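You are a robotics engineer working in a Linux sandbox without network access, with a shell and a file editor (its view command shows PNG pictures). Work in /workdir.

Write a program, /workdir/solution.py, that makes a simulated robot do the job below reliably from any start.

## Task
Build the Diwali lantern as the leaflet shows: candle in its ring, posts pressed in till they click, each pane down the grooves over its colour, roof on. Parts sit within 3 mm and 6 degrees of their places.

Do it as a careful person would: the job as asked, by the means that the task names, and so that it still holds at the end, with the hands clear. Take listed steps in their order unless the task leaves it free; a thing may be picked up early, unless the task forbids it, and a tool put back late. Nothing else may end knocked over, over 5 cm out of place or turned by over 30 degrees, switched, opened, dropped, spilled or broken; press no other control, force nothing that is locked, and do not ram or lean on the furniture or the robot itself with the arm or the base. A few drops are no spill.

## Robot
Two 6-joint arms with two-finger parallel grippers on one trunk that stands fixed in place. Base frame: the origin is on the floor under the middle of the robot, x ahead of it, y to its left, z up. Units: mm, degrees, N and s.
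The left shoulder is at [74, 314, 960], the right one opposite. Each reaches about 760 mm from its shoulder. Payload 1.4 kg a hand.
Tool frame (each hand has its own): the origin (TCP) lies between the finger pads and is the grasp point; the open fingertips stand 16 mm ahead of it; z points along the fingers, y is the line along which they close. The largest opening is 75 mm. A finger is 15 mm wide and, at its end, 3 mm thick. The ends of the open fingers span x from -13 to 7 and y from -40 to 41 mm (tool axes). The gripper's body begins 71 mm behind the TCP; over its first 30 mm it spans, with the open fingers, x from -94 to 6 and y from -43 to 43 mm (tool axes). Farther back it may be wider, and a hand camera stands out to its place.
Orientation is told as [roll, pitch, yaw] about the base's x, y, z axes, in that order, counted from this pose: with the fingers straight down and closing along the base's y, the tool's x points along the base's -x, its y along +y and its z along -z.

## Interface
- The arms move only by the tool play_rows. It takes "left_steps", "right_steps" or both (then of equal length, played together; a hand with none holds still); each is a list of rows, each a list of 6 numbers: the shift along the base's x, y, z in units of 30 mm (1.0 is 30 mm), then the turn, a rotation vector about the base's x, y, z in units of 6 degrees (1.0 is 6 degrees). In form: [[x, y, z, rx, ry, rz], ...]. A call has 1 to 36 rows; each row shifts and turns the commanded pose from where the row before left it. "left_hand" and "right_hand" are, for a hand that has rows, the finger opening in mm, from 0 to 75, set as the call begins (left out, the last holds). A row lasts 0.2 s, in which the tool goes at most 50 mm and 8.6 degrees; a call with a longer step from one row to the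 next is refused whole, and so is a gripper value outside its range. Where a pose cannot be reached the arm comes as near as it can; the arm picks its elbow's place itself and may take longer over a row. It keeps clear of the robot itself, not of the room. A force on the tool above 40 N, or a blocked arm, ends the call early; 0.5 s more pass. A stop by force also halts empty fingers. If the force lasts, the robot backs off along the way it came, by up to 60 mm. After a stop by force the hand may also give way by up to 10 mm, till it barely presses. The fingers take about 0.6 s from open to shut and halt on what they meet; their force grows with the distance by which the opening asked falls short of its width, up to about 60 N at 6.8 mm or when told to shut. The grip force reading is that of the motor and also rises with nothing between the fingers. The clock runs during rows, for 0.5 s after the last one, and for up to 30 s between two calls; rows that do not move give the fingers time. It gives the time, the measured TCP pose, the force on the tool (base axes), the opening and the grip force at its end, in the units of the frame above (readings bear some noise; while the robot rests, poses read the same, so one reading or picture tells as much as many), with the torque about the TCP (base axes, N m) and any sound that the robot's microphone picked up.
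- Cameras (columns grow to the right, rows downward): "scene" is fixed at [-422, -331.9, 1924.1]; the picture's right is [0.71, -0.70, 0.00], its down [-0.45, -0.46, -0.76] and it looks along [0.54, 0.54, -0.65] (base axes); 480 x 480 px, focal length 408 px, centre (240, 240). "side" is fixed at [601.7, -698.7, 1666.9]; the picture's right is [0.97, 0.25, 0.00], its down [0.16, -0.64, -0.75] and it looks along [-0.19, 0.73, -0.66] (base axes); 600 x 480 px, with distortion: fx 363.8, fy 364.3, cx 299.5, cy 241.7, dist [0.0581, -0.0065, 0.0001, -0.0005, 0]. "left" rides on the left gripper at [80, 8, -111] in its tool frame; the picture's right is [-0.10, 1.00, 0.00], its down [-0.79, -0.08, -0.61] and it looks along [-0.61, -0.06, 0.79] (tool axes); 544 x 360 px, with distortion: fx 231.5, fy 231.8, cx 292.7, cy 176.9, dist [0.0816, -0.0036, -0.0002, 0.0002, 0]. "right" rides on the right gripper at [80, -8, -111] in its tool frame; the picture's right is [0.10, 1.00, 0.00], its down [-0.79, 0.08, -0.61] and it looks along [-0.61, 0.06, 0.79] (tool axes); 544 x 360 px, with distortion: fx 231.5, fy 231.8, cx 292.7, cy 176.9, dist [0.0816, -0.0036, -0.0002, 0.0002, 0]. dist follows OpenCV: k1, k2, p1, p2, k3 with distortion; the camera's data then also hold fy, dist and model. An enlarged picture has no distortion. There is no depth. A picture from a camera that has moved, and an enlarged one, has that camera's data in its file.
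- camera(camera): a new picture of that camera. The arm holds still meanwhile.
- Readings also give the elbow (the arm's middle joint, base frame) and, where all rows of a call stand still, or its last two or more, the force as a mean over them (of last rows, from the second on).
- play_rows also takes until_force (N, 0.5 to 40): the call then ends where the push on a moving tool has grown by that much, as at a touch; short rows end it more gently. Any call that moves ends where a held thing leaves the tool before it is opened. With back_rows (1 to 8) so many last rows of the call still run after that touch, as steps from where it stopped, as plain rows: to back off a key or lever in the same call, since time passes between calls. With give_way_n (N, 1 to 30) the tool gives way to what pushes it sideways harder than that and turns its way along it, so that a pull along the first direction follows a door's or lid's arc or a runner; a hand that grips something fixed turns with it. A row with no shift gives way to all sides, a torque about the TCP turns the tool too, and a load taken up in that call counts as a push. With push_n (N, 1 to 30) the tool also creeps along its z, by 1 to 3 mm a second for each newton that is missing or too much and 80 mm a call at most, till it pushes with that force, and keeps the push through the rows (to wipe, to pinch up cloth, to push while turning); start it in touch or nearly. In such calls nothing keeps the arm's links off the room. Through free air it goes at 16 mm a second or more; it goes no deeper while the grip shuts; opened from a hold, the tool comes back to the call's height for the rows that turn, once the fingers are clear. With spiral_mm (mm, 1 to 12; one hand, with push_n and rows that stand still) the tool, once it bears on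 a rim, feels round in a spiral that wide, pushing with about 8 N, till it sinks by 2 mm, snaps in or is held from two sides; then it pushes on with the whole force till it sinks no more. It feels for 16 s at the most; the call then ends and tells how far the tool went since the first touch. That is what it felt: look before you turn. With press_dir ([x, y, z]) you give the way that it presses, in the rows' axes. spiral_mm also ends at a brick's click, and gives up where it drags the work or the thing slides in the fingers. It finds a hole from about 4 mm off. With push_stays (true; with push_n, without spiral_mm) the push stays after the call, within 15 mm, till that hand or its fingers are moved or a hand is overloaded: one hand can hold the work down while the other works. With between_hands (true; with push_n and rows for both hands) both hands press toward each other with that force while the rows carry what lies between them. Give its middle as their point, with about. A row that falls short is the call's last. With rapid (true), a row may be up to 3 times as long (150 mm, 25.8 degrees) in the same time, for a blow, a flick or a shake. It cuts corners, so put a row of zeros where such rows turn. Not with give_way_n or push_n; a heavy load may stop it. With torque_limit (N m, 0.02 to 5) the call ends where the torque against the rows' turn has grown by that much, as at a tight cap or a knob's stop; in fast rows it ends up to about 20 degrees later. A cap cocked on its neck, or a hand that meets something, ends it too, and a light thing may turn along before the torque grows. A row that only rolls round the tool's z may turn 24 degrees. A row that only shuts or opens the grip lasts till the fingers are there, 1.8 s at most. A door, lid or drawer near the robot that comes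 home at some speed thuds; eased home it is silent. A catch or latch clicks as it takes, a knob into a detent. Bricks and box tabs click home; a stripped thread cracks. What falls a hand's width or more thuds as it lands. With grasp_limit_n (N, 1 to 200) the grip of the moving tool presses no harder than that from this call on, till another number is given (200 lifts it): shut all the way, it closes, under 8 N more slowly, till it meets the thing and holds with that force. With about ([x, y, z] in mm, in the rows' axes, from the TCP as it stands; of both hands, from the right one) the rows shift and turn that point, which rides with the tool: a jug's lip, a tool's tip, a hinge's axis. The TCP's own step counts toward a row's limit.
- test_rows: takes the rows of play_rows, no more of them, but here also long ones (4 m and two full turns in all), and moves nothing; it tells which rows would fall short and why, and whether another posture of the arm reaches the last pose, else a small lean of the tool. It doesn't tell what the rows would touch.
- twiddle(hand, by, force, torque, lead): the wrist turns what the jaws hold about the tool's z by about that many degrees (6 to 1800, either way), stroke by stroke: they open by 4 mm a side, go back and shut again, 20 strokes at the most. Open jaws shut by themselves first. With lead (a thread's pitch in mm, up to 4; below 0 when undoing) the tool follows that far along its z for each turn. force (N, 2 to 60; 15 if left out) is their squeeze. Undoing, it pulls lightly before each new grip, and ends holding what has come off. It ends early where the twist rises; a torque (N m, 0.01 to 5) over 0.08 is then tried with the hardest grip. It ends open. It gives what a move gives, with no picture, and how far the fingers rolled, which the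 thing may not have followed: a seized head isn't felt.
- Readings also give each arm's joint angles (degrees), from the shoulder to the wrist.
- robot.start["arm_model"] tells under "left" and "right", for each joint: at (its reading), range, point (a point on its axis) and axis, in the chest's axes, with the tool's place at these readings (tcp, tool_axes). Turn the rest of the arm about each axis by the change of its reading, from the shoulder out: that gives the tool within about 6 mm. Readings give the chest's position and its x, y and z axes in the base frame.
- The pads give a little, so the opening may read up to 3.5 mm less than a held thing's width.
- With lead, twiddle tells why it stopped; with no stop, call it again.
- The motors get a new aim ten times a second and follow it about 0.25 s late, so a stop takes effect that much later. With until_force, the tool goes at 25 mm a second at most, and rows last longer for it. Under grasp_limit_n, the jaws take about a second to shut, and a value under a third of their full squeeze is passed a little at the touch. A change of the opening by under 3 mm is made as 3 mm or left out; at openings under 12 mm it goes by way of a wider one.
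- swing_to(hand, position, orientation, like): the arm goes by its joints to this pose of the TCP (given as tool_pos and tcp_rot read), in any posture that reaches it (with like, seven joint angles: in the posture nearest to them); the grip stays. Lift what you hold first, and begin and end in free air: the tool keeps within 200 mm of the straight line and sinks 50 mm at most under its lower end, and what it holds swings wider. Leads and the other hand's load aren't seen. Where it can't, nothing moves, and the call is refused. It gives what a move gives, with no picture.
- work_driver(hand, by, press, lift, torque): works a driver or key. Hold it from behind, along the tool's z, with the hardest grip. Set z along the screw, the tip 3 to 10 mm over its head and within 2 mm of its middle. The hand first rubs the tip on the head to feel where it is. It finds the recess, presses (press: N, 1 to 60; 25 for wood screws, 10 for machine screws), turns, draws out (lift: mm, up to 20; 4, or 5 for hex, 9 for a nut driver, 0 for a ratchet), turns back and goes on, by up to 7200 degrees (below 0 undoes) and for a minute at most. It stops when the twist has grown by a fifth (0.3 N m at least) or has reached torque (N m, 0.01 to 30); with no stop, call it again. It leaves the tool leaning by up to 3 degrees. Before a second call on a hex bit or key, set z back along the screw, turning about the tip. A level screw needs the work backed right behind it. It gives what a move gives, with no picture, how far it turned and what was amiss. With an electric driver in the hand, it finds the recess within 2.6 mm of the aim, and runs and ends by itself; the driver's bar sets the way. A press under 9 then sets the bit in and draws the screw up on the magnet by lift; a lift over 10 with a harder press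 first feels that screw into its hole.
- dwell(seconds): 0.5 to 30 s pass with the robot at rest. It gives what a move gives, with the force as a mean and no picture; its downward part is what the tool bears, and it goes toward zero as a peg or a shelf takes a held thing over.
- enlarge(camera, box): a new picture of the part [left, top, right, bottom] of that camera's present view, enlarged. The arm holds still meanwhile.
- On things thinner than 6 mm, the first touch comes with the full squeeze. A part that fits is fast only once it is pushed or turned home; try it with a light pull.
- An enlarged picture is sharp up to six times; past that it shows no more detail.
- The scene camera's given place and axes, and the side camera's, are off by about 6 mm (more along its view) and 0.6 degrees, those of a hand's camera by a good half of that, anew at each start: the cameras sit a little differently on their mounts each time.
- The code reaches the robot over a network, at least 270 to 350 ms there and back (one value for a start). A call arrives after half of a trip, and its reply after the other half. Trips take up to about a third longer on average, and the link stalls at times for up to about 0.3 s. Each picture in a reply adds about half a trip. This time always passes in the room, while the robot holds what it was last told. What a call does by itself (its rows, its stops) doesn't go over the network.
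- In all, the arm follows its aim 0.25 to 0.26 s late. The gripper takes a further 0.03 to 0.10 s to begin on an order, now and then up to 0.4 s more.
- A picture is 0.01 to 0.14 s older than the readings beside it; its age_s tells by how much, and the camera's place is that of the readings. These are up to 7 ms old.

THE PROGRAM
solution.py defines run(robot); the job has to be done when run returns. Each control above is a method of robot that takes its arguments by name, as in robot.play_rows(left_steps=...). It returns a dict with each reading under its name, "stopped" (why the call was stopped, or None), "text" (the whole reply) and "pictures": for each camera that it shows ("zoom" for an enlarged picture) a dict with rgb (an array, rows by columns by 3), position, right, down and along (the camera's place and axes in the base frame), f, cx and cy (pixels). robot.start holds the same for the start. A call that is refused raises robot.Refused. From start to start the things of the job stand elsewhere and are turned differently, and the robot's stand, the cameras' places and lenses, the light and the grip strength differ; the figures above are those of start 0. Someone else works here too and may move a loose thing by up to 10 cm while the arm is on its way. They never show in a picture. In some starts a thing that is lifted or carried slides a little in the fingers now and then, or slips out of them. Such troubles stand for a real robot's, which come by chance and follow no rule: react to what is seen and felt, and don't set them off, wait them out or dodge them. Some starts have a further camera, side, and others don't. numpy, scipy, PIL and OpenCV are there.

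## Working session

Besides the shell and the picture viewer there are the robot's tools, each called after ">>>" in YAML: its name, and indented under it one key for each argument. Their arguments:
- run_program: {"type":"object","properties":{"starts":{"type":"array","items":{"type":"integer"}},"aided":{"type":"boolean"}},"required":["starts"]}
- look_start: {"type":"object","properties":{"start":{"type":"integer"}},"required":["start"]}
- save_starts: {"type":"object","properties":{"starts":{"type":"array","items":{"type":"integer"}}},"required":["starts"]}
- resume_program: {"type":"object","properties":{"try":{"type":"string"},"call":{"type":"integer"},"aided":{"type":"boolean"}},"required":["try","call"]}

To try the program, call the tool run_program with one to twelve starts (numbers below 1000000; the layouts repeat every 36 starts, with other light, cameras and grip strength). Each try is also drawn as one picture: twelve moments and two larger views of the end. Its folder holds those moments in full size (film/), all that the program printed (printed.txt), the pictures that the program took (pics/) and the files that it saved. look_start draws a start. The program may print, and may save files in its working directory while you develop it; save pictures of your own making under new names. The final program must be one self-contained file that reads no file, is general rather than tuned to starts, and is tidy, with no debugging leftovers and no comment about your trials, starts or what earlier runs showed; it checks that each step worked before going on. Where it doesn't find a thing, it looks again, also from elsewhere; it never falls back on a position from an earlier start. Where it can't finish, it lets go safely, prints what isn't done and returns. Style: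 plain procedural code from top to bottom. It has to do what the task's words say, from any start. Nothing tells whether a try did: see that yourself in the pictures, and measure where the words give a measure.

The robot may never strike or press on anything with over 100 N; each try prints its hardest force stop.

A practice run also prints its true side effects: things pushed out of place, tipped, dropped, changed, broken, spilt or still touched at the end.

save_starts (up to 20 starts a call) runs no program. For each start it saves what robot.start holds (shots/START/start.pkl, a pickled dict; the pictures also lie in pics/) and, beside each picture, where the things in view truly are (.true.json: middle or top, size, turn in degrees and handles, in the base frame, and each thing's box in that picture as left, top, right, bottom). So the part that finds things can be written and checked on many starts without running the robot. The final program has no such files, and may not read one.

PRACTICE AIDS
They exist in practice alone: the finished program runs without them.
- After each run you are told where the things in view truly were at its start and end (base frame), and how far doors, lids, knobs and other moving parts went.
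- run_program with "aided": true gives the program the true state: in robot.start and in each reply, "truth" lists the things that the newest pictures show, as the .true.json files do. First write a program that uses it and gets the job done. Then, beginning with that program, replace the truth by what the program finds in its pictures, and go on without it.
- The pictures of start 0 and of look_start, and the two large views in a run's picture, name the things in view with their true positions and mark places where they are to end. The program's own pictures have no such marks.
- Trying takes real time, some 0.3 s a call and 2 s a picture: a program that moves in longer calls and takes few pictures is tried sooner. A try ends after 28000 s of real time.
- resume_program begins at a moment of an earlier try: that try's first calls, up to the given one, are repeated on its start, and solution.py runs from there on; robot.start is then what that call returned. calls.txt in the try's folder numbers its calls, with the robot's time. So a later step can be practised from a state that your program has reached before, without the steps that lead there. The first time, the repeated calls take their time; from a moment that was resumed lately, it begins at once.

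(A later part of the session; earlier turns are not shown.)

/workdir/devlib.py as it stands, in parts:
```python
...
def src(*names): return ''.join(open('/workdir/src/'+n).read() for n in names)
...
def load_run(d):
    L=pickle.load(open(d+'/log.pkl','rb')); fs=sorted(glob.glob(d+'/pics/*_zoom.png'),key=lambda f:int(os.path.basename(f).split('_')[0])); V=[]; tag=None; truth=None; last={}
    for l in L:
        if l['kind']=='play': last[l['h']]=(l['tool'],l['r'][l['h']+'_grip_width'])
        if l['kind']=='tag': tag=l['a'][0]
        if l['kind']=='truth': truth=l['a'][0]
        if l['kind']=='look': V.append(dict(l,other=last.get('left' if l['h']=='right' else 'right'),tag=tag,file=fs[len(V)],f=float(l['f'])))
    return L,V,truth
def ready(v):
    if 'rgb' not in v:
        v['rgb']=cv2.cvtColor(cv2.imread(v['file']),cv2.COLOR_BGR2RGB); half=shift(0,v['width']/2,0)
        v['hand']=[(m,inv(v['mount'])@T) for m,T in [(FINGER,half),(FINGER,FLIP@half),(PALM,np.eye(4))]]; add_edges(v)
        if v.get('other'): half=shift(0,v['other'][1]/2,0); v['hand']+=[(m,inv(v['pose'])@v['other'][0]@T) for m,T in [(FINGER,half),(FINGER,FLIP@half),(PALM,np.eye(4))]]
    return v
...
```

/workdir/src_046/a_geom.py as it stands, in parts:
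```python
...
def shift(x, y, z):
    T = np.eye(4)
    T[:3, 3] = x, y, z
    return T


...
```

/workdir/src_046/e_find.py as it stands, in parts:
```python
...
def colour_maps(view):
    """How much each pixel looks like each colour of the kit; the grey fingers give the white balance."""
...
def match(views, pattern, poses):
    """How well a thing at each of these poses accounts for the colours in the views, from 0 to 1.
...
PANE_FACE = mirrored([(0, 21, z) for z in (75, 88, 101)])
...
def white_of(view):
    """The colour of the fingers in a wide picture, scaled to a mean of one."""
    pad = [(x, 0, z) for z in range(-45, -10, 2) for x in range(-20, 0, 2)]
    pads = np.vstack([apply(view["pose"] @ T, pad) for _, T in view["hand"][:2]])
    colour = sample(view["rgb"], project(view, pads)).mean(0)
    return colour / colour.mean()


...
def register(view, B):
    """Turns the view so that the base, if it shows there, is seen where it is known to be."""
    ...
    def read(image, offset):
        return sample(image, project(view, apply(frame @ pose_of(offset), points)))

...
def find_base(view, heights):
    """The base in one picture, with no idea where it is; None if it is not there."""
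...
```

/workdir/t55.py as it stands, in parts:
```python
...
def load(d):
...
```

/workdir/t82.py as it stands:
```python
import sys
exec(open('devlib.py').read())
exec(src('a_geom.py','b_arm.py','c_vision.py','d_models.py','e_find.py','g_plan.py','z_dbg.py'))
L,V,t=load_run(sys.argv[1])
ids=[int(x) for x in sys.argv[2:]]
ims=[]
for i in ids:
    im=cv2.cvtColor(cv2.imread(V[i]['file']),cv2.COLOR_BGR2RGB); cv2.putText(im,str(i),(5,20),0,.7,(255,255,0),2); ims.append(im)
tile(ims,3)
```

>>> run_program:
  starts: [63,65,109,110,111,112,113,114,115,116,117,118]

```text
start 63: the program ran to its end; ended at 755 s after 429 calls; force stops 0; side effects: none; picture: runs/045_start63/film.png
truly, at the start (base frame, mm): lantern base middle [309.0, -75.0, 764.0], turned 17.0 degrees; battery candle middle [271.0, 189.0, 784.0], turned -1.0 degrees; pink lantern pane middle [247.0, -286.0, 807.0], turned -90.0 degrees; yellow lantern pane middle [346.0, -286.0, 807.0], turned -90.0 degrees; green lantern pane middle [396.0, -286.0, 807.0], turned -90.0 degrees; pink lantern pane middle [446.0, -286.0, 807.0], turned -90.0 degrees; yellow lantern pane middle [496.0, -286.0, 807.0], turned -90.0 degrees; green lantern pane middle [296.0, -286.0, 807.0], turned -90.0 degrees; lantern roof middle [251.0, -474.0, 789.0], turned 54.0 degrees; lantern post middle [301.0, 49.0, 818.0], turned -90.0 degrees; lantern post middle [371.0, 49.0, 818.0], turned -90.0 degrees; lantern post middle [441.0, 49.0, 818.0], turned -90.0 degrees; lantern post middle [301.0, 109.0, 818.0], turned -90.0 degrees; lantern post middle [371.0, 109.0, 818.0], turned -90.0 degrees; lantern post middle [441.0, 109.0, 818.0], turned -90.0 degrees; teacloth middle [395.0, 383.0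, 768.0], its own corners [[362.0, 368.0, 745.0], [431.0, 312.0, 746.0], [475.0, 452.0, 746.0], [305.0, 435.0, 746.0]], 29% lying open
truly, at the end (base frame, mm): lantern base middle [345.0, -82.0, 764.0], turned 33.0 degrees; battery candle middle [345.0, -82.0, 798.0], turned -44.0 degrees; pink lantern pane middle [348.0, -143.0, 821.0], turned 3.0 degrees; yellow lantern pane middle [291.0, -54.0, 821.0], turned -117.0 degrees; green lantern pane middle [396.0, -49.0, 821.0], turned -57.0 degrees; pink lantern pane middle [342.0, -21.0, 821.0], turned 3.0 degrees; yellow lantern pane middle [399.0, -109.0, 821.0], turned -117.0 degrees; green lantern pane middle [294.0, -114.0, 821.0], turned -57.0 degrees; lantern roof middle [345.0, -82.0, 907.0], turned -148.0 degrees; lantern post middle [415.0, -79.0, 818.0], turned -87.0 degrees; lantern post middle [377.0, -20.0, 818.0], turned -87.0 degrees; lantern post middle [307.0, -23.0, 818.0], turned -88.0 degrees; lantern post middle [383.0, -141.0, 818.0], turned -28.0 degrees; lantern post middle [313.0, -144.0, 818.0], turned -87.0 degrees; lantern post middle [275.0, -85.0, 818.0], turned -87.0 degrees; teacloth middle [395.0, 383.0, 768.0], its own corners [[362.0, 368.0, 745.0], [431.0, 312.0, 746.0], [475.0, 452.0, 746.0], [305.0, 435.0, 746.0]], 29% lying open
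The lantern is built.

start 65: the program ran to its end; ended at 791 s after 468 calls; force stops 0; side effects: none; picture: runs/045_start65/film.png
truly, at the start (base frame, mm): lantern base middle [284.0, 68.0, 764.0], turned -56.0 degrees; battery candle middle [267.0, 341.0, 784.0], turned 176.0 degrees; pink lantern pane middle [246.0, -136.0, 807.0], turned -90.0 degrees; yellow lantern pane middle [346.0, -136.0, 807.0], turned -90.0 degrees; green lantern pane middle [396.0, -136.0, 807.0], turned -90.0 degrees; pink lantern pane middle [446.0, -136.0, 807.0], turned -90.0 degrees; yellow lantern pane middle [496.0, -136.0, 807.0], turned -90.0 degrees; green lantern pane middle [296.0, -136.0, 807.0], turned -90.0 degrees; lantern roof middle [309.0, -330.0, 790.0], turned -138.0 degrees; lantern post middle [301.0, 199.0, 818.0], turned -90.0 degrees; lantern post middle [371.0, 199.0, 818.0], turned -90.0 degrees; lantern post middle [441.0, 199.0, 818.0], turned -90.0 degrees; lantern post middle [301.0, 259.0, 818.0], turned -90.0 degrees; lantern post middle [371.0, 259.0, 818.0], turned -90.0 degrees; lantern post middle [441.0, 259.0, 818.0], turned -90.0 degrees; cream parts board middle [371.0, 29.0, 759.0], turned -90.0 degrees
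truly, at the end (base frame, mm): lantern base middle [343.0, 15.0, 764.0], turned -77.0 degrees; battery candle middle [343.0, 14.0, 798.0], turned -170.0 degrees; pink lantern pane middle [285.0, 33.0, 821.0], turned -107.0 degrees; yellow lantern pane middle [298.0, -27.0, 821.0], turned -47.0 degrees; green lantern pane middle [329.0, 74.0, 821.0], turned 13.0 degrees; pink lantern pane middle [400.0, -3.0, 821.0], turned -107.0 degrees; yellow lantern pane middle [387.0, 56.0, 821.0], turned -47.0 degrees; green lantern pane middle [356.0, -44.0, 821.0], turned 13.0 degrees; lantern roof middle [342.0, 15.0, 907.0], turned -17.0 degrees; lantern post middle [411.0, 30.0, 818.0], turned -137.0 degrees; lantern post middle [363.0, 82.0, 818.0], turned -77.0 degrees; lantern post middle [295.0, 66.0, 818.0], turned -77.0 degrees; lantern post middle [390.0, -36.0, 818.0], turned -17.0 degrees; lantern post middle [322.0, -52.0, 818.0], turned -77.0 degrees; lantern post middle [275.0, -1.0, 818.0], turned -137.0 degrees; teacloth middle [395.0, 533.0, 768.0], its own corners [[362.0, 518.0, 745.0], [431.0, 462.0, 746.0], [475.0, 602.0, 746.0], [305.0, 585.0, 746.0]], 29% lying open
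The lantern is built.

start 109: the program ran to its end; ended at 730 s after 431 calls; force stops 0; side effects: none; picture: runs/045_start109/film.png
truly, at the start (base frame, mm): lantern base middle [494.0, 148.0, 764.0], turned 93.0 degrees; battery candle middle [393.0, 400.0, 784.0], turned 145.0 degrees; pink lantern pane middle [346.0, -86.0, 807.0], turned -90.0 degrees; yellow lantern pane middle [446.0, -86.0, 807.0], turned -90.0 degrees; green lantern pane middle [496.0, -86.0, 807.0], turned -90.0 degrees; pink lantern pane middle [546.0, -86.0, 807.0], turned -90.0 degrees; yellow lantern pane middle [596.0, -86.0, 807.0], turned -90.0 degrees; green lantern pane middle [396.0, -86.0, 807.0], turned -90.0 degrees; lantern roof middle [501.0, -252.0, 790.0], turned 30.0 degrees; lantern post middle [401.0, 249.0, 818.0], turned -90.0 degrees; lantern post middle [471.0, 249.0, 818.0], turned -90.0 degrees; lantern post middle [541.0, 249.0, 818.0], turned -90.0 degrees; lantern post middle [401.0, 309.0, 818.0], turned -90.0 degrees; lantern post middle [471.0, 309.0, 818.0], turned -90.0 degrees; lantern post middle [541.0, 309.0, 818.0], turned -90.0 degrees; teacloth middle [495.0, 583.0, 768.0], its own corners [[462.0, 568.0, 745.0], [531.0, 512.0, 746.0], [575.0, 652.0, 746.0], [405.0, 635.0, 746.0]], 29% lying open
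truly, at the end (base frame, mm): lantern base middle [391.0, 69.0, 764.0], turned 102.0 degrees; battery candle middle [391.0, 69.0, 798.0], turned 97.0 degrees; pink lantern pane middle [333.0, 88.0, 821.0], turned -108.0 degrees; yellow lantern pane middle [346.0, 27.0, 821.0], turned -48.0 degrees; green lantern pane middle [377.0, 128.0, 821.0], turned 12.0 degrees; pink lantern pane middle [448.0, 51.0, 821.0], turned -108.0 degrees; yellow lantern pane middle [436.0, 109.0, 821.0], turned -48.0 degrees; green lantern pane middle [403.0, 9.0, 821.0], turned 12.0 degrees; lantern roof middle [390.0, 69.0, 907.0], turned 42.0 degrees; lantern post middle [437.0, 17.0, 818.0], turned -78.0 degrees; lantern post middle [369.0, 2.0, 818.0], turned -138.0 degrees; lantern post middle [344.0, 121.0, 818.0], turned -78.0 degrees; lantern post middle [412.0, 135.0, 818.0], turned -78.0 degrees; lantern post middle [459.0, 83.0, 818.0], turned -78.0 degrees; lantern post middle [322.0, 54.0, 818.0], turned -78.0 degrees; teacloth middle [495.0, 583.0, 768.0], its own corners [[462.0, 568.0, 745.0], [531.0, 512.0, 746.0], [575.0, 652.0, 746.0], [405.0, 635.0, 746.0]], 29% lying open
The lantern is built.

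start 110: the program ran to its end; ended at 772 s after 441 calls; force stops 0; side effects: none; picture: runs/045_start110/film.png
truly, at the start (base frame, mm): lantern base middle [445.0, 0.0, 764.0], turned -85.0 degrees; battery candle middle [357.0, 238.0, 784.0], turned 45.0 degrees; pink lantern pane middle [296.0, -236.0, 807.0], turned -90.0 degrees; yellow lantern pane middle [396.0, -236.0, 807.0], turned -90.0 degrees; green lantern pane middle [446.0, -236.0, 807.0], turned -90.0 degrees; pink lantern pane middle [496.0, -236.0, 807.0], turned -90.0 degrees; yellow lantern pane middle [546.0, -236.0, 807.0], turned -90.0 degrees; green lantern pane middle [346.0, -236.0, 807.0], turned -90.0 degrees; lantern roof middle [458.0, -404.0, 790.0], turned 45.0 degrees; lantern post middle [351.0, 99.0, 818.0], turned -90.0 degrees; lantern post middle [421.0, 99.0, 818.0], turned -90.0 degrees; lantern post middle [491.0, 99.0, 818.0], turned -90.0 degrees; lantern post middle [351.0, 159.0, 818.0], turned -90.0 degrees; lantern post middle [421.0, 159.0, 818.0], turned -90.0 degrees; lantern post middle [491.0, 159.0, 818.0], turned -90.0 degrees; teacloth middle [445.0, 433.0, 768.0], its own corners [[412.0, 418.0, 745.0], [481.0, 362.0, 746.0], [525.0, 502.0, 746.0], [355.0, 485.0, 746.0]], 29% lying open
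truly, at the end (base frame, mm): lantern base middle [346.0, -30.0, 764.0], turned -79.0 degrees; battery candle middle [347.0, -31.0, 798.0], turned -51.0 degrees; pink lantern pane middle [289.0, -10.0, 821.0], turned -110.0 degrees; yellow lantern pane middle [300.0, -69.0, 821.0], turned -50.0 degrees; green lantern pane middle [335.0, 29.0, 821.0], turned 11.0 degrees; pink lantern pane middle [404.0, -50.0, 821.0], turned -109.0 degrees; yellow lantern pane middle [392.0, 10.0, 821.0], turned -49.0 degrees; green lantern pane middle [357.0, -90.0, 821.0], turned 10.0 degrees; lantern roof middle [346.0, -30.0, 907.0], turned 100.0 degrees; lantern post middle [415.0, -17.0, 818.0], turned -79.0 degrees; lantern post middle [370.0, 36.0, 818.0], turned -140.0 degrees; lantern post middle [301.0, 23.0, 818.0], turned -80.0 degrees; lantern post middle [392.0, -83.0, 818.0], turned -79.0 degrees; lantern post middle [323.0, -96.0, 818.0], turned -79.0 degrees; lantern post middle [278.0, -43.0, 818.0], turned -139.0 degrees; teacloth middle [445.0, 433.0, 768.0], its own corners [[412.0, 418.0, 745.0], [481.0, 362.0, 746.0], [525.0, 502.0, 746.0], [355.0, 485.0, 746.0]], 29% lying open
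The lantern is built.

start 111: the program ran to its end; ended at 193 s after 110 calls; force stops 0; side effects: none; picture: runs/045_start111/film.png
truly, at the start (base frame, mm): lantern base middle [320.0, 122.0, 764.0], turned -1.0 degrees; battery candle middle [285.0, 410.0, 784.0], turned 160.0 degrees; pink lantern pane middle [243.0, -88.0, 807.0], turned -90.0 degrees; yellow lantern pane middle [343.0, -88.0, 807.0], turned -90.0 degrees; green lantern pane middle [393.0, -88.0, 807.0], turned -90.0 degrees; pink lantern pane middle [443.0, -88.0, 807.0], turned -90.0 degrees; yellow lantern pane middle [493.0, -88.0, 807.0], turned -90.0 degrees; green lantern pane middle [293.0, -88.0, 807.0], turned -90.0 degrees; lantern roof middle [378.0, -296.0, 790.0], turned -104.0 degrees; lantern post middle [297.0, 247.0, 818.0], turned -90.0 degrees; lantern post middle [367.0, 247.0, 818.0], turned -90.0 degrees; lantern post middle [437.0, 247.0, 818.0], turned -90.0 degrees; lantern post middle [297.0, 307.0, 818.0], turned -90.0 degrees; lantern post middle [367.0, 307.0, 818.0], turned -90.0 degrees; lantern post middle [437.0, 307.0, 818.0], turned -90.0 degrees; cream parts board middle [367.0, 77.0, 759.0], turned -90.0 degrees
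truly, at the end (base frame, mm): lantern base middle [320.0, 122.0, 764.0], turned -1.0 degrees; battery candle middle [285.0, 410.0, 784.0], turned 160.0 degrees; pink lantern pane middle [243.0, -88.0, 807.0], turned -90.0 degrees; yellow lantern pane middle [343.0, -88.0, 807.0], turned -90.0 degrees; green lantern pane middle [393.0, -88.0, 807.0], turned -90.0 degrees; pink lantern pane middle [443.0, -88.0, 807.0], turned -90.0 degrees; yellow lantern pane middle [493.0, -88.0, 807.0], turned -90.0 degrees; green lantern pane middle [293.0, -88.0, 807.0], turned -90.0 degrees; lantern roof middle [378.0, -296.0, 790.0], turned -104.0 degrees; lantern post middle [297.0, 247.0, 818.0], turned -90.0 degrees; lantern post middle [367.0, 247.0, 818.0], turned -90.0 degrees; lantern post middle [437.0, 247.0, 818.0], turned -90.0 degrees; lantern post middle [297.0, 307.0, 818.0], turned -90.0 degrees; lantern post middle [367.0, 307.0, 818.0], turned -90.0 degrees; lantern post middle [437.0, 307.0, 818.0], turned -90.0 degrees; teacloth middle [395.0, 583.0, 768.0], its own corners [[362.0, 568.0, 745.0], [431.0, 512.0, 746.0], [475.0, 652.0, 746.0], [305.0, 635.0, 746.0]], 29% lying open
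Stopped: not found: pane. Not done: all of the lantern.

start 112: the program ran to its end; ended at 835 s after 451 calls; force stops 0; side effects: none; picture: runs/045_start112/film.png
truly, at the start (base frame, mm): lantern base middle [491.0, 10.0, 764.0], turned 180.0 degrees; battery candle middle [387.0, 391.0, 784.0], turned -118.0 degrees; pink lantern pane middle [346.0, -136.0, 807.0], turned -90.0 degrees; yellow lantern pane middle [446.0, -136.0, 807.0], turned -90.0 degrees; green lantern pane middle [496.0, -136.0, 807.0], turned -90.0 degrees; pink lantern pane middle [546.0, -136.0, 807.0], turned -90.0 degrees; yellow lantern pane middle [596.0, -136.0, 807.0], turned -90.0 degrees; green lantern pane middle [396.0, -136.0, 807.0], turned -90.0 degrees; lantern roof middle [455.0, -289.0, 790.0], turned -79.0 degrees; lantern post middle [401.0, 199.0, 818.0], turned -90.0 degrees; lantern post middle [471.0, 199.0, 818.0], turned -90.0 degrees; lantern post middle [541.0, 199.0, 818.0], turned -90.0 degrees; lantern post middle [401.0, 259.0, 818.0], turned -90.0 degrees; lantern post middle [471.0, 259.0, 818.0], turned -90.0 degrees; lantern post middle [541.0, 259.0, 818.0], turned -90.0 degrees; teacloth middle [495.0, 533.0, 768.0], its own corners [[462.0, 518.0, 745.0], [531.0, 462.0, 746.0], [575.0, 602.0, 746.0], [405.0, 585.0, 746.0]], 29% lying open
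truly, at the end (base frame, mm): lantern base middle [383.0, 12.0, 764.0], turned 159.0 degrees; battery candle middle [384.0, 11.0, 798.0], turned -171.0 degrees; pink lantern pane middle [335.0, -26.0, 821.0], turned -51.0 degrees; yellow lantern pane middle [392.0, -48.0, 821.0], turned 9.0 degrees; green lantern pane middle [439.0, -11.0, 821.0], turned -111.0 degrees; pink lantern pane middle [430.0, 49.0, 821.0], turned -51.0 degrees; yellow lantern pane middle [373.0, 72.0, 821.0], turned 9.0 degrees; green lantern pane middle [327.0, 34.0, 821.0], turned -111.0 degrees; lantern roof middle [383.0, 12.0, 907.0], turned -22.0 degrees; lantern post middle [452.0, 22.0, 818.0], turned -81.0 degrees; lantern post middle [408.0, 77.0, 818.0], turned -82.0 degrees; lantern post middle [339.0, 66.0, 818.0], turned -82.0 degrees; lantern post middle [427.0, -43.0, 818.0], turned -82.0 degrees; lantern post middle [358.0, -54.0, 818.0], turned -81.0 degrees; lantern post middle [314.0, 1.0, 818.0], turned -81.0 degrees; teacloth middle [495.0, 533.0, 768.0], its own corners [[462.0, 518.0, 745.0], [531.0, 462.0, 746.0], [575.0, 602.0, 746.0], [405.0, 585.0, 746.0]], 29% lying open
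The lantern is built.

start 113: the program ran to its end; ended at 801 s after 451 calls; force stops 0; side effects: none; picture: runs/045_start113/film.png
truly, at the start (base frame, mm): lantern base middle [467.0, -29.0, 764.0], turned -81.0 degrees; battery candle middle [419.0, 323.0, 784.0], turned -56.0 degrees; pink lantern pane middle [396.0, -186.0, 807.0], turned -90.0 degrees; yellow lantern pane middle [496.0, -186.0, 807.0], turned -90.0 degrees; green lantern pane middle [546.0, -186.0, 807.0], turned -90.0 degrees; pink lantern pane middle [596.0, -186.0, 807.0], turned -90.0 degrees; yellow lantern pane middle [646.0, -186.0, 807.0], turned -90.0 degrees; green lantern pane middle [446.0, -186.0, 807.0], turned -90.0 degrees; lantern roof middle [554.0, -346.0, 790.0], turned 131.0 degrees; lantern post middle [451.0, 149.0, 818.0], turned -90.0 degrees; lantern post middle [521.0, 149.0, 818.0], turned -90.0 degrees; lantern post middle [591.0, 149.0, 818.0], turned -90.0 degrees; lantern post middle [451.0, 209.0, 818.0], turned -90.0 degrees; lantern post middle [521.0, 209.0, 818.0], turned -90.0 degrees; lantern post middle [591.0, 209.0, 818.0], turned -90.0 degrees; teacloth middle [545.0, 483.0, 768.0], its own corners [[512.0, 468.0, 745.0], [581.0, 412.0, 746.0], [625.0, 552.0, 746.0], [455.0, 535.0, 746.0]], 29% lying open
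truly, at the end (base frame, mm): lantern base middle [440.0, -1.0, 764.0], turned -86.0 degrees; battery candle middle [441.0, -1.0, 798.0], turned -98.0 degrees; pink lantern pane middle [386.0, 26.0, 821.0], turned -116.0 degrees; yellow lantern pane middle [390.0, -35.0, 821.0], turned -56.0 degrees; green lantern pane middle [435.0, 60.0, 821.0], turned 4.0 degrees; pink lantern pane middle [495.0, -27.0, 821.0], turned -116.0 degrees; yellow lantern pane middle [490.0, 34.0, 821.0], turned -56.0 degrees; green lantern pane middle [445.0, -61.0, 821.0], turned 4.0 degrees; lantern roof middle [440.0, 0.0, 907.0], turned 154.0 degrees; lantern post middle [510.0, 4.0, 818.0], turned -86.0 degrees; lantern post middle [471.0, 62.0, 818.0], turned -86.0 degrees; lantern post middle [401.0, 57.0, 818.0], turned -146.0 degrees; lantern post middle [480.0, -59.0, 818.0], turned -26.0 degrees; lantern post middle [410.0, -64.0, 818.0], turned -86.0 degrees; lantern post middle [370.0, -6.0, 818.0], turned -86.0 degrees; teacloth middle [545.0, 483.0, 768.0], its own corners [[512.0, 468.0, 745.0], [581.0, 412.0, 746.0], [625.0, 552.0, 746.0], [455.0, 535.0, 746.0]], 29% lying open
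The lantern is built.

start 114: the program ran to its end; ended at 824 s after 477 calls; force stops 0; side effects: none; picture: runs/045_start114/film.png
truly, at the start (base frame, mm): lantern base middle [428.0, -64.0, 764.0], turned -63.0 degrees; battery candle middle [369.0, 251.0, 784.0], turned 81.0 degrees; pink lantern pane middle [346.0, -236.0, 807.0], turned -90.0 degrees; yellow lantern pane middle [446.0, -236.0, 807.0], turned -90.0 degrees; green lantern pane middle [496.0, -236.0, 807.0], turned -90.0 degrees; pink lantern pane middle [546.0, -236.0, 807.0], turned -90.0 degrees; yellow lantern pane middle [596.0, -236.0, 807.0], turned -90.0 degrees; green lantern pane middle [396.0, -236.0, 807.0], turned -90.0 degrees; lantern roof middle [479.0, -376.0, 790.0], turned -66.0 degrees; lantern post middle [401.0, 99.0, 818.0], turned -90.0 degrees; lantern post middle [471.0, 99.0, 818.0], turned -90.0 degrees; lantern post middle [541.0, 99.0, 818.0], turned -90.0 degrees; lantern post middle [401.0, 159.0, 818.0], turned -90.0 degrees; lantern post middle [471.0, 159.0, 818.0], turned -90.0 degrees; lantern post middle [541.0, 159.0, 818.0], turned -90.0 degrees; teacloth middle [495.0, 433.0, 768.0], its own corners [[462.0, 418.0, 745.0], [531.0, 362.0, 746.0], [575.0, 502.0, 746.0], [405.0, 485.0, 746.0]], 29% lying open
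truly, at the end (base frame, mm): lantern base middle [390.0, -35.0, 764.0], turned -86.0 degrees; battery candle middle [390.0, -36.0, 798.0], turned 56.0 degrees; pink lantern pane middle [335.0, -9.0, 821.0], turned -115.0 degrees; yellow lantern pane middle [339.0, -69.0, 821.0], turned -56.0 degrees; green lantern pane middle [386.0, 26.0, 821.0], turned 4.0 degrees; pink lantern pane middle [444.0, -62.0, 821.0], turned -116.0 degrees; yellow lantern pane middle [440.0, -2.0, 821.0], turned -56.0 degrees; green lantern pane middle [394.0, -96.0, 821.0], turned 4.0 degrees; lantern roof middle [389.0, -35.0, 907.0], turned -26.0 degrees; lantern post middle [460.0, -30.0, 818.0], turned -86.0 degrees; lantern post middle [420.0, 28.0, 818.0], turned -86.0 degrees; lantern post middle [351.0, 23.0, 818.0], turned -86.0 degrees; lantern post middle [429.0, -93.0, 818.0], turned -26.0 degrees; lantern post middle [359.0, -98.0, 818.0], turned -27.0 degrees; lantern post middle [320.0, -40.0, 818.0], turned -86.0 degrees; teacloth middle [495.0, 433.0, 768.0], its own corners [[462.0, 418.0, 745.0], [531.0, 362.0, 746.0], [575.0, 502.0, 746.0], [405.0, 485.0, 746.0]], 29% lying open
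The lantern is built.

start 115: the program ran to its end; ended at 861 s after 485 calls; force stops 0; side effects: none; picture: runs/045_start115/film.png
truly, at the start (base frame, mm): lantern base middle [417.0, -43.0, 764.0], turned 124.0 degrees; battery candle middle [473.0, 226.0, 784.0], turned 66.0 degrees; pink lantern pane middle [396.0, -236.0, 807.0], turned -90.0 degrees; yellow lantern pane middle [496.0, -236.0, 807.0], turned -90.0 degrees; green lantern pane middle [546.0, -236.0, 807.0], turned -90.0 degrees; pink lantern pane middle [596.0, -236.0, 807.0], turned -90.0 degrees; yellow lantern pane middle [646.0, -236.0, 807.0], turned -90.0 degrees; green lantern pane middle [446.0, -236.0, 807.0], turned -90.0 degrees; lantern roof middle [508.0, -393.0, 790.0], turned 142.0 degrees; lantern post middle [451.0, 99.0, 818.0], turned -90.0 degrees; lantern post middle [521.0, 99.0, 818.0], turned -90.0 degrees; lantern post middle [591.0, 99.0, 818.0], turned -90.0 degrees; lantern post middle [451.0, 159.0, 818.0], turned -90.0 degrees; lantern post middle [521.0, 159.0, 818.0], turned -90.0 degrees; lantern post middle [591.0, 159.0, 818.0], turned -90.0 degrees; teacloth middle [545.0, 433.0, 768.0], its own corners [[512.0, 418.0, 745.0], [581.0, 362.0, 746.0], [625.0, 502.0, 746.0], [455.0, 485.0, 746.0]], 29% lying open
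truly, at the end (base frame, mm): lantern base middle [437.0, -29.0, 764.0], turned 151.0 degrees; battery candle middle [437.0, -29.0, 798.0], turned -4.0 degrees; pink lantern pane middle [385.0, -60.0, 821.0], turned -58.0 degrees; yellow lantern pane middle [438.0, -90.0, 821.0], turned 2.0 degrees; green lantern pane middle [491.0, -58.0, 821.0], turned -118.0 degrees; pink lantern pane middle [489.0, 3.0, 821.0], turned -59.0 degrees; yellow lantern pane middle [435.0, 31.0, 821.0], turned 1.0 degrees; green lantern pane middle [384.0, 0.0, 821.0], turned -119.0 degrees; lantern roof middle [437.0, -28.0, 907.0], turned -149.0 degrees; lantern post middle [507.0, -27.0, 818.0], turned -88.0 degrees; lantern post middle [471.0, 33.0, 818.0], turned -88.0 degrees; lantern post middle [401.0, 31.0, 818.0], turned -89.0 degrees; lantern post middle [474.0, -89.0, 818.0], turned -28.0 degrees; lantern post middle [404.0, -90.0, 818.0], turned -89.0 degrees; lantern post middle [367.0, -31.0, 818.0], turned -89.0 degrees; teacloth middle [545.0, 433.0, 768.0], its own corners [[512.0, 418.0, 745.0], [581.0, 362.0, 746.0], [625.0, 502.0, 746.0], [455.0, 485.0, 746.0]], 29% lying open
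Trying again: the roof is not where it was
The lantern is built.

start 116: the program ran to its end; ended at 835 s after 479 calls; force stops 0; side effects: none; picture: runs/045_start116/film.png
truly, at the start (base frame, mm): lantern base middle [491.0, 90.0, 764.0], turned -94.0 degrees; battery candle middle [476.0, 338.0, 784.0], turned -105.0 degrees; pink lantern pane middle [394.0, -147.0, 807.0], turned -90.0 degrees; yellow lantern pane middle [494.0, -147.0, 807.0], turned -90.0 degrees; green lantern pane middle [544.0, -147.0, 807.0], turned -90.0 degrees; pink lantern pane middle [594.0, -147.0, 807.0], turned -90.0 degrees; yellow lantern pane middle [644.0, -147.0, 807.0], turned -90.0 degrees; green lantern pane middle [444.0, -147.0, 807.0], turned -90.0 degrees; lantern roof middle [434.0, -329.0, 790.0], turned 70.0 degrees; lantern post middle [449.0, 188.0, 818.0], turned -90.0 degrees; lantern post middle [519.0, 188.0, 818.0], turned -90.0 degrees; lantern post middle [589.0, 188.0, 818.0], turned -90.0 degrees; lantern post middle [449.0, 248.0, 818.0], turned -90.0 degrees; lantern post middle [519.0, 248.0, 818.0], turned -90.0 degrees; lantern post middle [589.0, 248.0, 818.0], turned -90.0 degrees; teacloth middle [545.0, 533.0, 768.0], its own corners [[512.0, 518.0, 745.0], [581.0, 462.0, 746.0], [625.0, 602.0, 746.0], [455.0, 585.0, 746.0]], 29% lying open
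truly, at the end (base frame, mm): lantern base middle [436.0, 6.0, 764.0], turned -86.0 degrees; battery candle middle [436.0, 6.0, 798.0], turned -149.0 degrees; pink lantern pane middle [381.0, 32.0, 821.0], turned -116.0 degrees; yellow lantern pane middle [385.0, -27.0, 821.0], turned -56.0 degrees; green lantern pane middle [432.0, 67.0, 821.0], turned 4.0 degrees; pink lantern pane middle [489.0, -21.0, 821.0], turned -116.0 degrees; yellow lantern pane middle [485.0, 40.0, 821.0], turned -56.0 degrees; green lantern pane middle [440.0, -54.0, 821.0], turned 4.0 degrees; lantern roof middle [435.0, 7.0, 907.0], turned 94.0 degrees; lantern post middle [505.0, 11.0, 818.0], turned -86.0 degrees; lantern post middle [466.0, 69.0, 818.0], turned -87.0 degrees; lantern post middle [397.0, 64.0, 818.0], turned -146.0 degrees; lantern post middle [475.0, -52.0, 818.0], turned -86.0 degrees; lantern post middle [405.0, -57.0, 818.0], turned -86.0 degrees; lantern post middle [366.0, 1.0, 818.0], turned -86.0 degrees; teacloth middle [545.0, 533.0, 768.0], its own corners [[512.0, 518.0, 745.0], [581.0, 462.0, 746.0], [625.0, 602.0, 746.0], [455.0, 585.0, 746.0]], 29% lying open
The lantern is built.

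start 117: the program ran to its end; ended at 875 s after 491 calls; force stops 0; side effects: none; picture: runs/045_start117/film.png
truly, at the start (base frame, mm): lantern base middle [478.0, -7.0, 764.0], turned 96.0 degrees; battery candle middle [410.0, 223.0, 784.0], turned 151.0 degrees; pink lantern pane middle [343.0, -240.0, 807.0], turned -90.0 degrees; yellow lantern pane middle [443.0, -241.0, 807.0], turned -90.0 degrees; green lantern pane middle [493.0, -241.0, 807.0], turned -90.0 degrees; pink lantern pane middle [543.0, -241.0, 807.0], turned -90.0 degrees; yellow lantern pane middle [593.0, -241.0, 807.0], turned -90.0 degrees; green lantern pane middle [393.0, -241.0, 807.0], turned -90.0 degrees; lantern roof middle [407.0, -443.0, 790.0], turned 111.0 degrees; lantern post middle [399.0, 94.0, 818.0], turned -90.0 degrees; lantern post middle [469.0, 94.0, 818.0], turned -90.0 degrees; lantern post middle [539.0, 94.0, 818.0], turned -90.0 degrees; lantern post middle [399.0, 154.0, 818.0], turned -90.0 degrees; lantern post middle [469.0, 154.0, 818.0], turned -90.0 degrees; lantern post middle [539.0, 154.0, 818.0], turned -90.0 degrees; teacloth middle [495.0, 433.0, 768.0], its own corners [[462.0, 418.0, 745.0], [531.0, 362.0, 746.0], [575.0, 502.0, 746.0], [405.0, 485.0, 746.0]], 29% lying open
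truly, at the end (base frame, mm): lantern base middle [392.0, -38.0, 764.0], turned 94.0 degrees; battery candle middle [393.0, -38.0, 798.0], turned 66.0 degrees; pink lantern pane middle [337.0, -12.0, 821.0], turned -116.0 degrees; yellow lantern pane middle [342.0, -73.0, 821.0], turned -56.0 degrees; green lantern pane middle [388.0, 22.0, 821.0], turned 4.0 degrees; pink lantern pane middle [446.0, -65.0, 821.0], turned -116.0 degrees; yellow lantern pane middle [442.0, -4.0, 821.0], turned -56.0 degrees; green lantern pane middle [397.0, -99.0, 821.0], turned 4.0 degrees; lantern roof middle [392.0, -38.0, 907.0], turned 154.0 degrees; lantern post middle [462.0, -33.0, 818.0], turned -85.0 degrees; lantern post middle [423.0, 25.0, 818.0], turned -87.0 degrees; lantern post middle [353.0, 20.0, 818.0], turned -87.0 degrees; lantern post middle [431.0, -96.0, 818.0], turned -25.0 degrees; lantern post middle [362.0, -101.0, 818.0], turned -25.0 degrees; lantern post middle [323.0, -43.0, 818.0], turned -87.0 degrees; teacloth middle [495.0, 433.0, 768.0], its own corners [[462.0, 418.0, 745.0], [531.0, 362.0, 746.0], [575.0, 502.0, 746.0], [405.0, 485.0, 746.0]], 29% lying open
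Trying again: a move was cut short: stopped in row 3 (right hand): the held thing left the tool; the commanded pose is now the measured one
The lantern is built.

start 118: the program ran to its end; ended at 834 s after 458 calls; force stops 0; side effects: none; picture: runs/045_start118/film.png
truly, at the start (base frame, mm): lantern base middle [446.0, 73.0, 764.0], turned 0.0 degrees; battery candle middle [424.0, 366.0, 784.0], turned -66.0 degrees; pink lantern pane middle [396.0, -136.0, 807.0], turned -90.0 degrees; yellow lantern pane middle [496.0, -136.0, 807.0], turned -90.0 degrees; green lantern pane middle [546.0, -136.0, 807.0], turned -90.0 degrees; pink lantern pane middle [596.0, -136.0, 807.0], turned -90.0 degrees; yellow lantern pane middle [646.0, -136.0, 807.0], turned -90.0 degrees; green lantern pane middle [446.0, -136.0, 807.0], turned -90.0 degrees; lantern roof middle [566.0, -294.0, 790.0], turned -46.0 degrees; lantern post middle [451.0, 199.0, 818.0], turned -90.0 degrees; lantern post middle [521.0, 199.0, 818.0], turned -90.0 degrees; lantern post middle [591.0, 199.0, 818.0], turned -90.0 degrees; lantern post middle [451.0, 259.0, 818.0], turned -90.0 degrees; lantern post middle [521.0, 259.0, 818.0], turned -90.0 degrees; lantern post middle [591.0, 259.0, 818.0], turned -90.0 degrees; teacloth middle [545.0, 533.0, 768.0], its own corners [[512.0, 518.0, 745.0], [581.0, 462.0, 746.0], [625.0, 602.0, 746.0], [455.0, 585.0, 746.0]], 29% lying open
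truly, at the end (base frame, mm): lantern base middle [435.0, 11.0, 764.0], turned -25.0 degrees; battery candle middle [435.0, 11.0, 798.0], turned -122.0 degrees; pink lantern pane middle [385.0, -24.0, 821.0], turned -55.0 degrees; yellow lantern pane middle [440.0, -49.0, 821.0], turned 5.0 degrees; green lantern pane middle [490.0, -15.0, 821.0], turned -115.0 degrees; pink lantern pane middle [484.0, 46.0, 821.0], turned -55.0 degrees; yellow lantern pane middle [429.0, 72.0, 821.0], turned 5.0 degrees; green lantern pane middle [380.0, 36.0, 821.0], turned -115.0 degrees; lantern roof middle [435.0, 11.0, 907.0], turned -25.0 degrees; lantern post middle [505.0, 17.0, 818.0], turned -85.0 degrees; lantern post middle [464.0, 75.0, 818.0], turned -85.0 degrees; lantern post middle [395.0, 68.0, 818.0], turned -85.0 degrees; lantern post middle [475.0, -46.0, 818.0], turned -84.0 degrees; lantern post middle [406.0, -53.0, 818.0], turned -85.0 degrees; lantern post middle [365.0, 5.0, 818.0], turned -85.0 degrees; teacloth middle [545.0, 533.0, 768.0], its own corners [[512.0, 518.0, 745.0], [581.0, 462.0, 746.0], [625.0, 602.0, 746.0], [455.0, 585.0, 746.0]], 29% lying open
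The lantern is built.
```

```bash
cd /workdir && python - <<'E'
import pickle,numpy as np
np.set_printoptions(precision=2,suppress=True,linewidth=200)
L=pickle.load(open('runs/045_start111/log.pkl','rb')); ids=[]; tag=None
for l in L:
    if l['kind']=='tag': tag=l['a'][0]
    if l['kind']=='look' and tag=='survey': ids.append(int(l['id']))
    if l['kind']=='pattern': print('pattern',l['a'][0][:3,3],l['a'][1])
    if l['kind']=='calib': print(l['a'][0])
    if l['kind']=='register': print('reg %s %.2f %.1f'%l['a'],end='; ')
print(ids)
E
python t82.py runs/045_start111 14 16 19 20 21 22 23 24 25
```

```text
[ 1.03 -0.22  0.56  1.87  1.39  2.02  1.18  0.23 -0.31 -0.28 -0.28  0.6  -5.75  9.08 -0.23 -0.71]
reg 14 0.70 1.8; reg 15 0.69 3.6; reg 16 0.60 6.0; reg 17 0.80 1.3; reg 18 0.00 0.0; reg 19 0.77 0.8; reg 20 0.61 4.1; reg 21 0.60 6.6; reg 22 0.54 7.1; reg 23 0.00 0.0; reg 24 0.00 0.0; reg 25 0.00 0.0; pattern [418.   -82.05 753.85] [0.   0.52 0.49 0.73 0.73 0.  ]
pattern [358.47 284.15 767.85] [0.46 0.26 0.35 0.37 0.33 0.37]
reg 26 0.58 3.7; reg 27 0.67 4.7; reg 28 0.65 6.8; reg 29 0.79 2.7; reg 30 0.81 3.0; reg 31 0.78 4.2; reg 32 0.55 4.9; reg 33 0.59 7.6; reg 34 0.00 0.0; reg 35 0.00 0.0; reg 36 0.00 0.0; reg 37 0.00 0.0; pattern [418.03 -82.93 753.85] [0.   0.49 0.48 0.79 0.74 0.  ]
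reg 38 0.78 1.5; reg 39 0.78 3.2; reg 40 0.76 3.9; reg 41 0.53 7.1; reg 42 0.88 0.2; reg 43 0.00 0.0; reg 44 0.60 4.3; reg 45 0.55 8.9; reg 46 0.53 7.5; reg 47 0.00 0.0; reg 48 0.00 0.0; reg 49 0.00 0.0; pattern [417.56 -80.58 753.85] [0.19 0.04 0.33 0.56 0.71 0.  ]
[14, 15, 16, 17, 18, 19, 20, 21, 22, 23, 24, 25, 26, 27, 28, 29, 30, 31, 32, 33, 34, 35, 36, 37, 38, 39, 40, 41, 42, 43, 44, 45, 46, 47, 48, 49]
```

View /workdir/v/a.png

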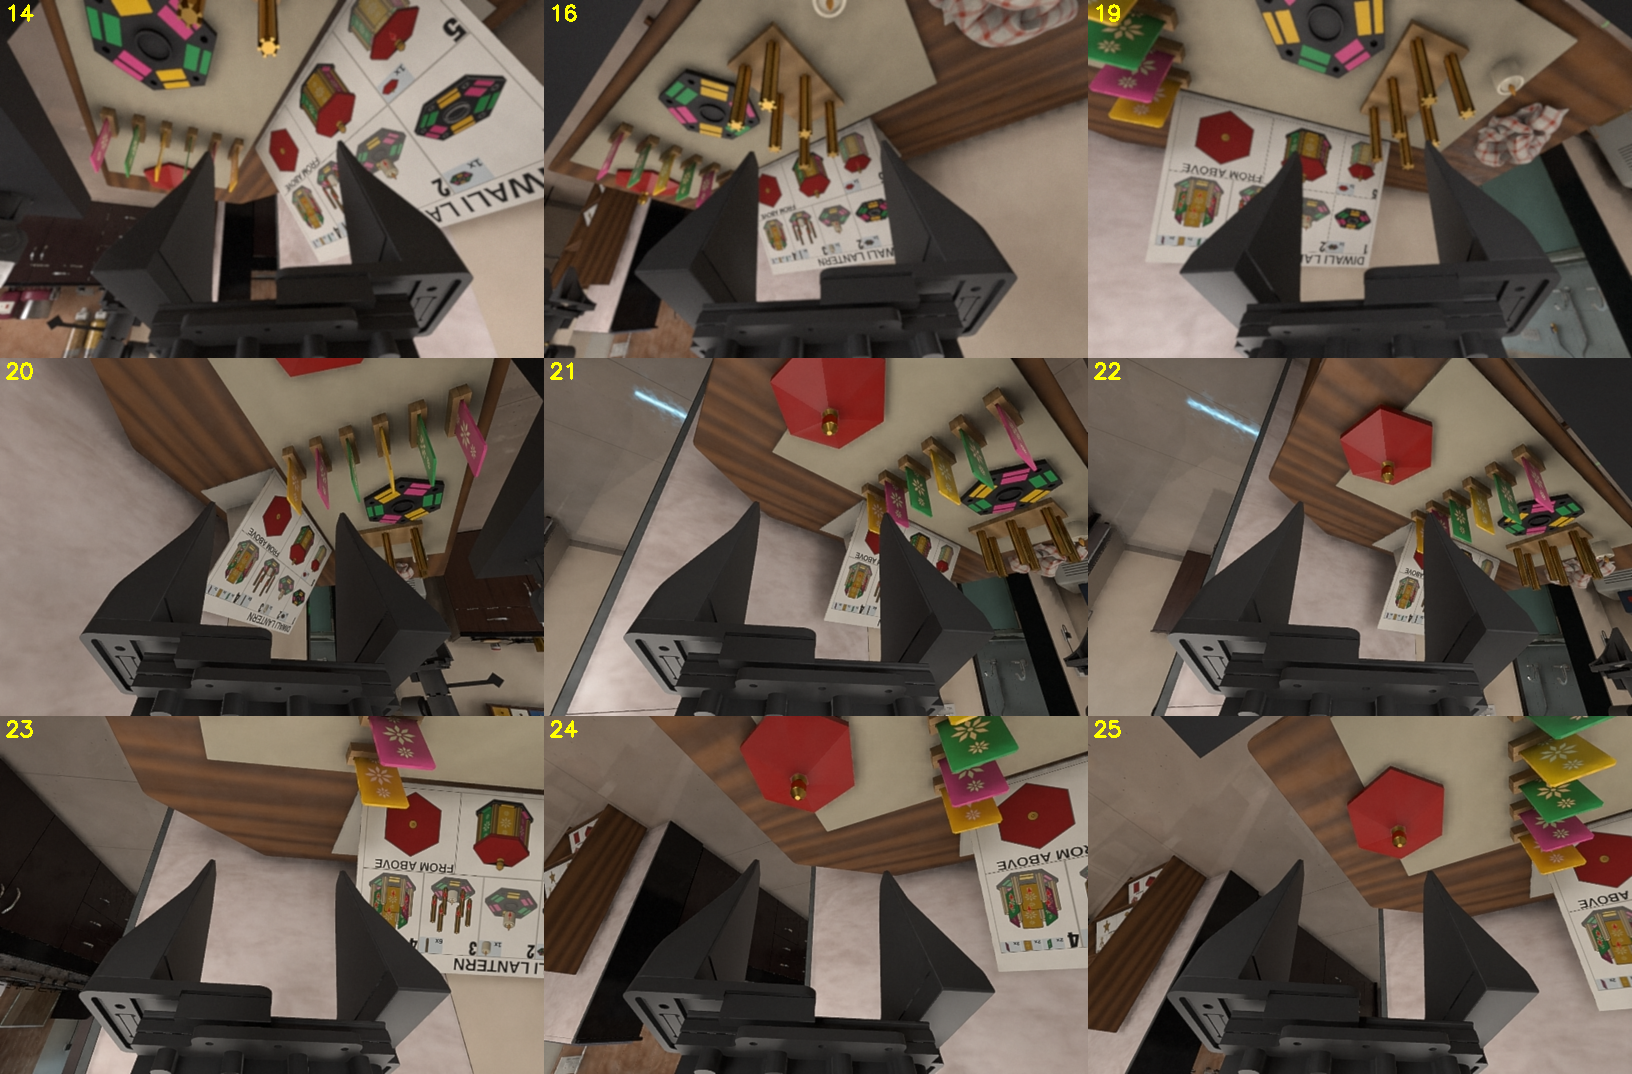

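```bash
cd /workdir && cat > t97.py <<'E'
exec(open('devlib.py').read())
exec(src('a_geom.py','b_arm.py','c_vision.py','d_models.py','e_find.py','f_calib.py','g_plan.py','h_handle.py','i_survey.py','z_dbg.py'))
np.set_printoptions(precision=2,suppress=True,linewidth=200)
def survey_views(d):
    L,V,t=load_run(d); S=[l['a'] for l in L if l['kind']=='survey']
    views=[ready(v) for v in V if v['tag']=='survey'][:12]
    white={}
    for v in views:
        white.setdefault(v['h'],white_of(v)); v['white']=white[v['h']]
    B=S[0][0][0][1] if S else find_base(views[5],[767])
    for v in views: register(v,B)
    return L,views,B,S
if __name__=='__main__':
  for d in sorted(glob.glob('runs/045*')+glob.glob('runs/044*')+glob.glob('runs/031*')):
    L=pickle.load(open(d+'/log.pkl','rb')); P=[l['a'] for l in L if l['kind']=='pattern' and l['a'][0][2,3]<762]
    if not P: continue
    L,views,B,S=survey_views(d); T=P[0][0]; out=[]
    for v in views: m=colour_maps(v); m['tint']=cv2.dilate(m['vivid'],np.ones((7,7)))
    print(d[5:],'%d'%T[0,3],(P[0][1]*100).astype(int),(100*match(views,[('tint',True,PANE_FACE)],np.array([T@shift(x,0,0) for x in range(-225,226,50)]))).astype(int),flush=True)
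E
time python t97.py
```

```text
031_start39 367 [34 42 58 65 78 79] [  0   1  99  95  99  99 101 102   5   0]
031_start40 469 [51 54 71 57 66 66] [ 0  0 86 88 99 92 99 99 21  0]
031_start42 473 [70 55 78 68 71 75] [  0   2  92  88 100  89  93  97   8   0]
031_start43 516 [82 68 85 62 76 73] [  0  11  99  94 102  81  98  99  17   0]
031_start44 513 [67 64 85 64 76 71] [  0   3 102  97  99  92  99 105  16   0]
031_start46 516 [61 63 62 53 67 62] [  0   8  97  96 101  91  99 103  17   0]
031_start47 461 [51 43 57 56 70 69] [  0   0  91  90  99  90  97 102  11   0]
031_start49 532 [82 70 73 61 71 76] [  0  13  99  97  99  93 102  99  10   0]
044_start51 533 [85 82 82 68 74 77] [ 0 10 99 98 99 97 99 99 15  0]
044_start55 432 [41 31 69 57 77 67] [ 0  1 91 67 99 89 99 99  6  0]
044_start61 517 [51 66 65 60 68 64] [  0   3  97  96 100  94  99  99  21   0]
044_start62 470 [67 58 73 55 76 67] [  0   2  99  96 101  87  99  99   9   0]
044_start63 372 [52 30 66 64 71 65] [  0   0  99  64  99  90 100  99   5   0]
044_start67 479 [56 60 79 77 87 81] [  0   1  99  90  99  99 102  99  20   0]
044_start69 408 [58 36 78 69 82 80] [  0   1  99  59  99  92  99 101   7   0]
044_start70 427 [47  0 54 63 65 64] [  0   0  97  73 100 100 100  99  11   0]
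044_start71 515 [68 71 84 75 80 70] [  0  15 101  98  99  99 101 101  36   0]
044_start72 467 [53 52 69 49 70 66] [  0   4  85  84 102  92  98 100  15   0]
045_start109 483 [43 41 69 43 67 68] [ 0  0 82 93 98 85 99 99 14  0]
045_start110 417 [50 58 64 74 90 69] [  0   0  95  92  99 100  99  99   8   0]Traceback (most recent call last):
  File "/workdir/t97.py", line 17, in <module>
    L,views,B,S=survey_views(d); T=P[0][0]; out=[]
                ~~~~~~~~~~~~^^^
  File "/workdir/t97.py", line 11, in survey_views
    for v in views: register(v,B)
                    ~~~~~~~~^^^^^
  File "<string>", line 715, in register
TypeError: 'NoneType' object is not subscriptable

real	0m17.045s
user	0m16.475s
sys	0m0.449s
```

```bash
cd /workdir && sed -i 's/find_base(views\[5\],\[767\])/find_base(views[3],[767])/; s/glob.glob(.runs\/045\*.)+glob.glob(.runs\/044\*.)+glob.glob(.runs\/031\*.)/glob.glob("runs\/045_start111")/' t97.py && python t97.py && python - <<'E'
import pickle,numpy as np,glob
for d in sorted(glob.glob('runs/045*')+glob.glob('runs/044*')+glob.glob('runs/031*')):
    L=pickle.load(open(d+'/log.pkl','rb')); P=[l['a'] for l in L if l['kind']=='pattern' and l['a'][0][2,3]>762]
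    F={l['a'][0]:(l['a'][2] if len(l['a'])>2 else [round(float(s),2) for s,_ in l['a'][1]]) for l in L if l['kind']=='found' and l['a'][0] in('candle','roof')}
    C=[l['a'][1].std() for l in L if l['kind']=='calib']
    print(d[9:],[(p[1]*100).astype(int).tolist() for p in P],F.get('candle'),F.get('roof'),np.round(C,1))
E
```

```text
Traceback (most recent call last):
  File "/workdir/t97.py", line 17, in <module>
    L,views,B,S=survey_views(d); T=P[0][0]; out=[]
                ~~~~~~~~~~~~^^^
  File "/workdir/t97.py", line 11, in survey_views
    for v in views: register(v,B)
                    ~~~~~~~~^^^^^
  File "<string>", line 715, in register
TypeError: 'NoneType' object is not subscriptable
```

```bash
cd /workdir && sed -i 's/find_base(views\[3\],\[767\])/next(T for T in (find_base(v,[767]) for v in views) if T is not None)/' t97.py && python t97.py; python - <<'E'
import pickle,numpy as np,glob
for d in sorted(glob.glob('runs/045*')+glob.glob('runs/044*')+glob.glob('runs/031*')):
    L=pickle.load(open(d+'/log.pkl','rb')); P=[l['a'] for l in L if l['kind']=='pattern' and l['a'][0][2,3]>762]
    F={l['a'][0]:(l['a'][2] if len(l['a'])>2 else [round(float(s),2) for s,_ in l['a'][1]]) for l in L if l['kind']=='found' and l['a'][0] in('candle','roof')}
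    C=[l['a'][1].std() for l in L if l['kind']=='calib']
    print(d[9:],[(p[1]*100).astype(int).tolist() for p in P],F.get('candle'),F.get('roof'),np.round(C,1))
E
```

```text
045_start111 417 [ 0 51 49 72 73  0] [  0  95  69  98  92 101  99   3   0   0]
start39 [[40, 35, 39, 36, 30, 33]] [0.42] [0.68] [0.7]
start40 [[47, 44, 37, 43, 43, 41]] [0.71] [0.58] [0.9]
start42 [[30, 34, 43, 37, 38, 41]] [0.71] [0.62] [0.7]
start43 [[44, 37, 28, 45, 37, 32]] [0.48] [0.58] [1.]
start44 [[39, 31, 30, 35, 22, 39]] [0.48] [0.64, 0.15] [0.9]
start46 [[32, 21, 34, 29, 15, 33]] [0.84] [0.67, 0.11] [0.7]
start47 [[27, 11, 18, 17, 36, 29]] [0.53, 0.13] [0.5, 0.1] [0.8]
start49 [[36, 23, 29, 41, 38, 47]] [0.75] [0.65, 0.12] [0.7]
start51 [[17, 14, 35, 25, 23, 33]] [0.58] [0.64] [0.8]
start55 [[43, 2, 31, 4, 24, 28], [15, 23, 31, 38, 34, 41]] [0.71, 0.11] [0.53] [0.7]
start61 [[38, 21, 45, 49, 23, 33]] [0.57] [0.54] [0.8]
start62 [[27, 22, 44, 41, 34, 36]] [0.65] [0.71] [0.7]
start63 [[23, 26, 7, 17, 18, 26]] [0.37] [0.58, 0.18] [0.7]
start65 [] None None []
start67 [[36, 37, 22, 28, 31, 37]] [0.79] [0.67, 0.13] [0.9]
start69 [[33, 41, 35, 31, 40, 36]] [0.44] [0.66, 0.19, 0.1] [0.9]
start70 [[30, 23, 16, 27, 32, 28]] [0.32] [0.55] [0.9]
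start71 [[29, 33, 42, 37, 22, 34]] [0.73] [0.75, 0.14] [1.]
start72 [[32, 29, 27, 28, 39, 39]] [0.58] [0.54] [0.8]
start109 [[28, 23, 21, 24, 41, 22]] [0.58] [0.38] [0.8]
start110 [[18, 33, 33, 30, 53, 25]] [0.56] [0.44, 0.14, 0.1] [0.9]
start111 [[46, 26, 35, 37, 33, 37]] [0.35] [0.68] [0.7]
start112 [[43, 50, 37, 45, 45, 43]] [0.84] [0.56] [0.9]
start113 [[30, 37, 41, 43, 19, 34]] [0.83] [0.57, 0.12] [0.6]
start114 [[35, 34, 46, 42, 44, 46]] [0.67] [0.65] [0.7]
start115 [[35, 38, 23, 30, 33, 33]] [0.48] [0.48] [0.9]
start116 [[32, 38, 44, 40, 15, 38]] [0.46] [0.74, 0.13] [0.8]
start117 [[22, 33, 28, 20, 13, 37]] [0.38] [0.5] [0.8]
start118 [[30, 30, 29, 38, 11, 32]] [0.89] [0.71, 0.12] [0.7]
start63 [[22, 26, 8, 18, 22, 23]] [0.36] [0.61, 0.19, 0.12] [0.8]
start65 [[34, 19, 22, 26, 32, 32]] [0.38] [0.67, 0.16, 0.16] [0.7]
```

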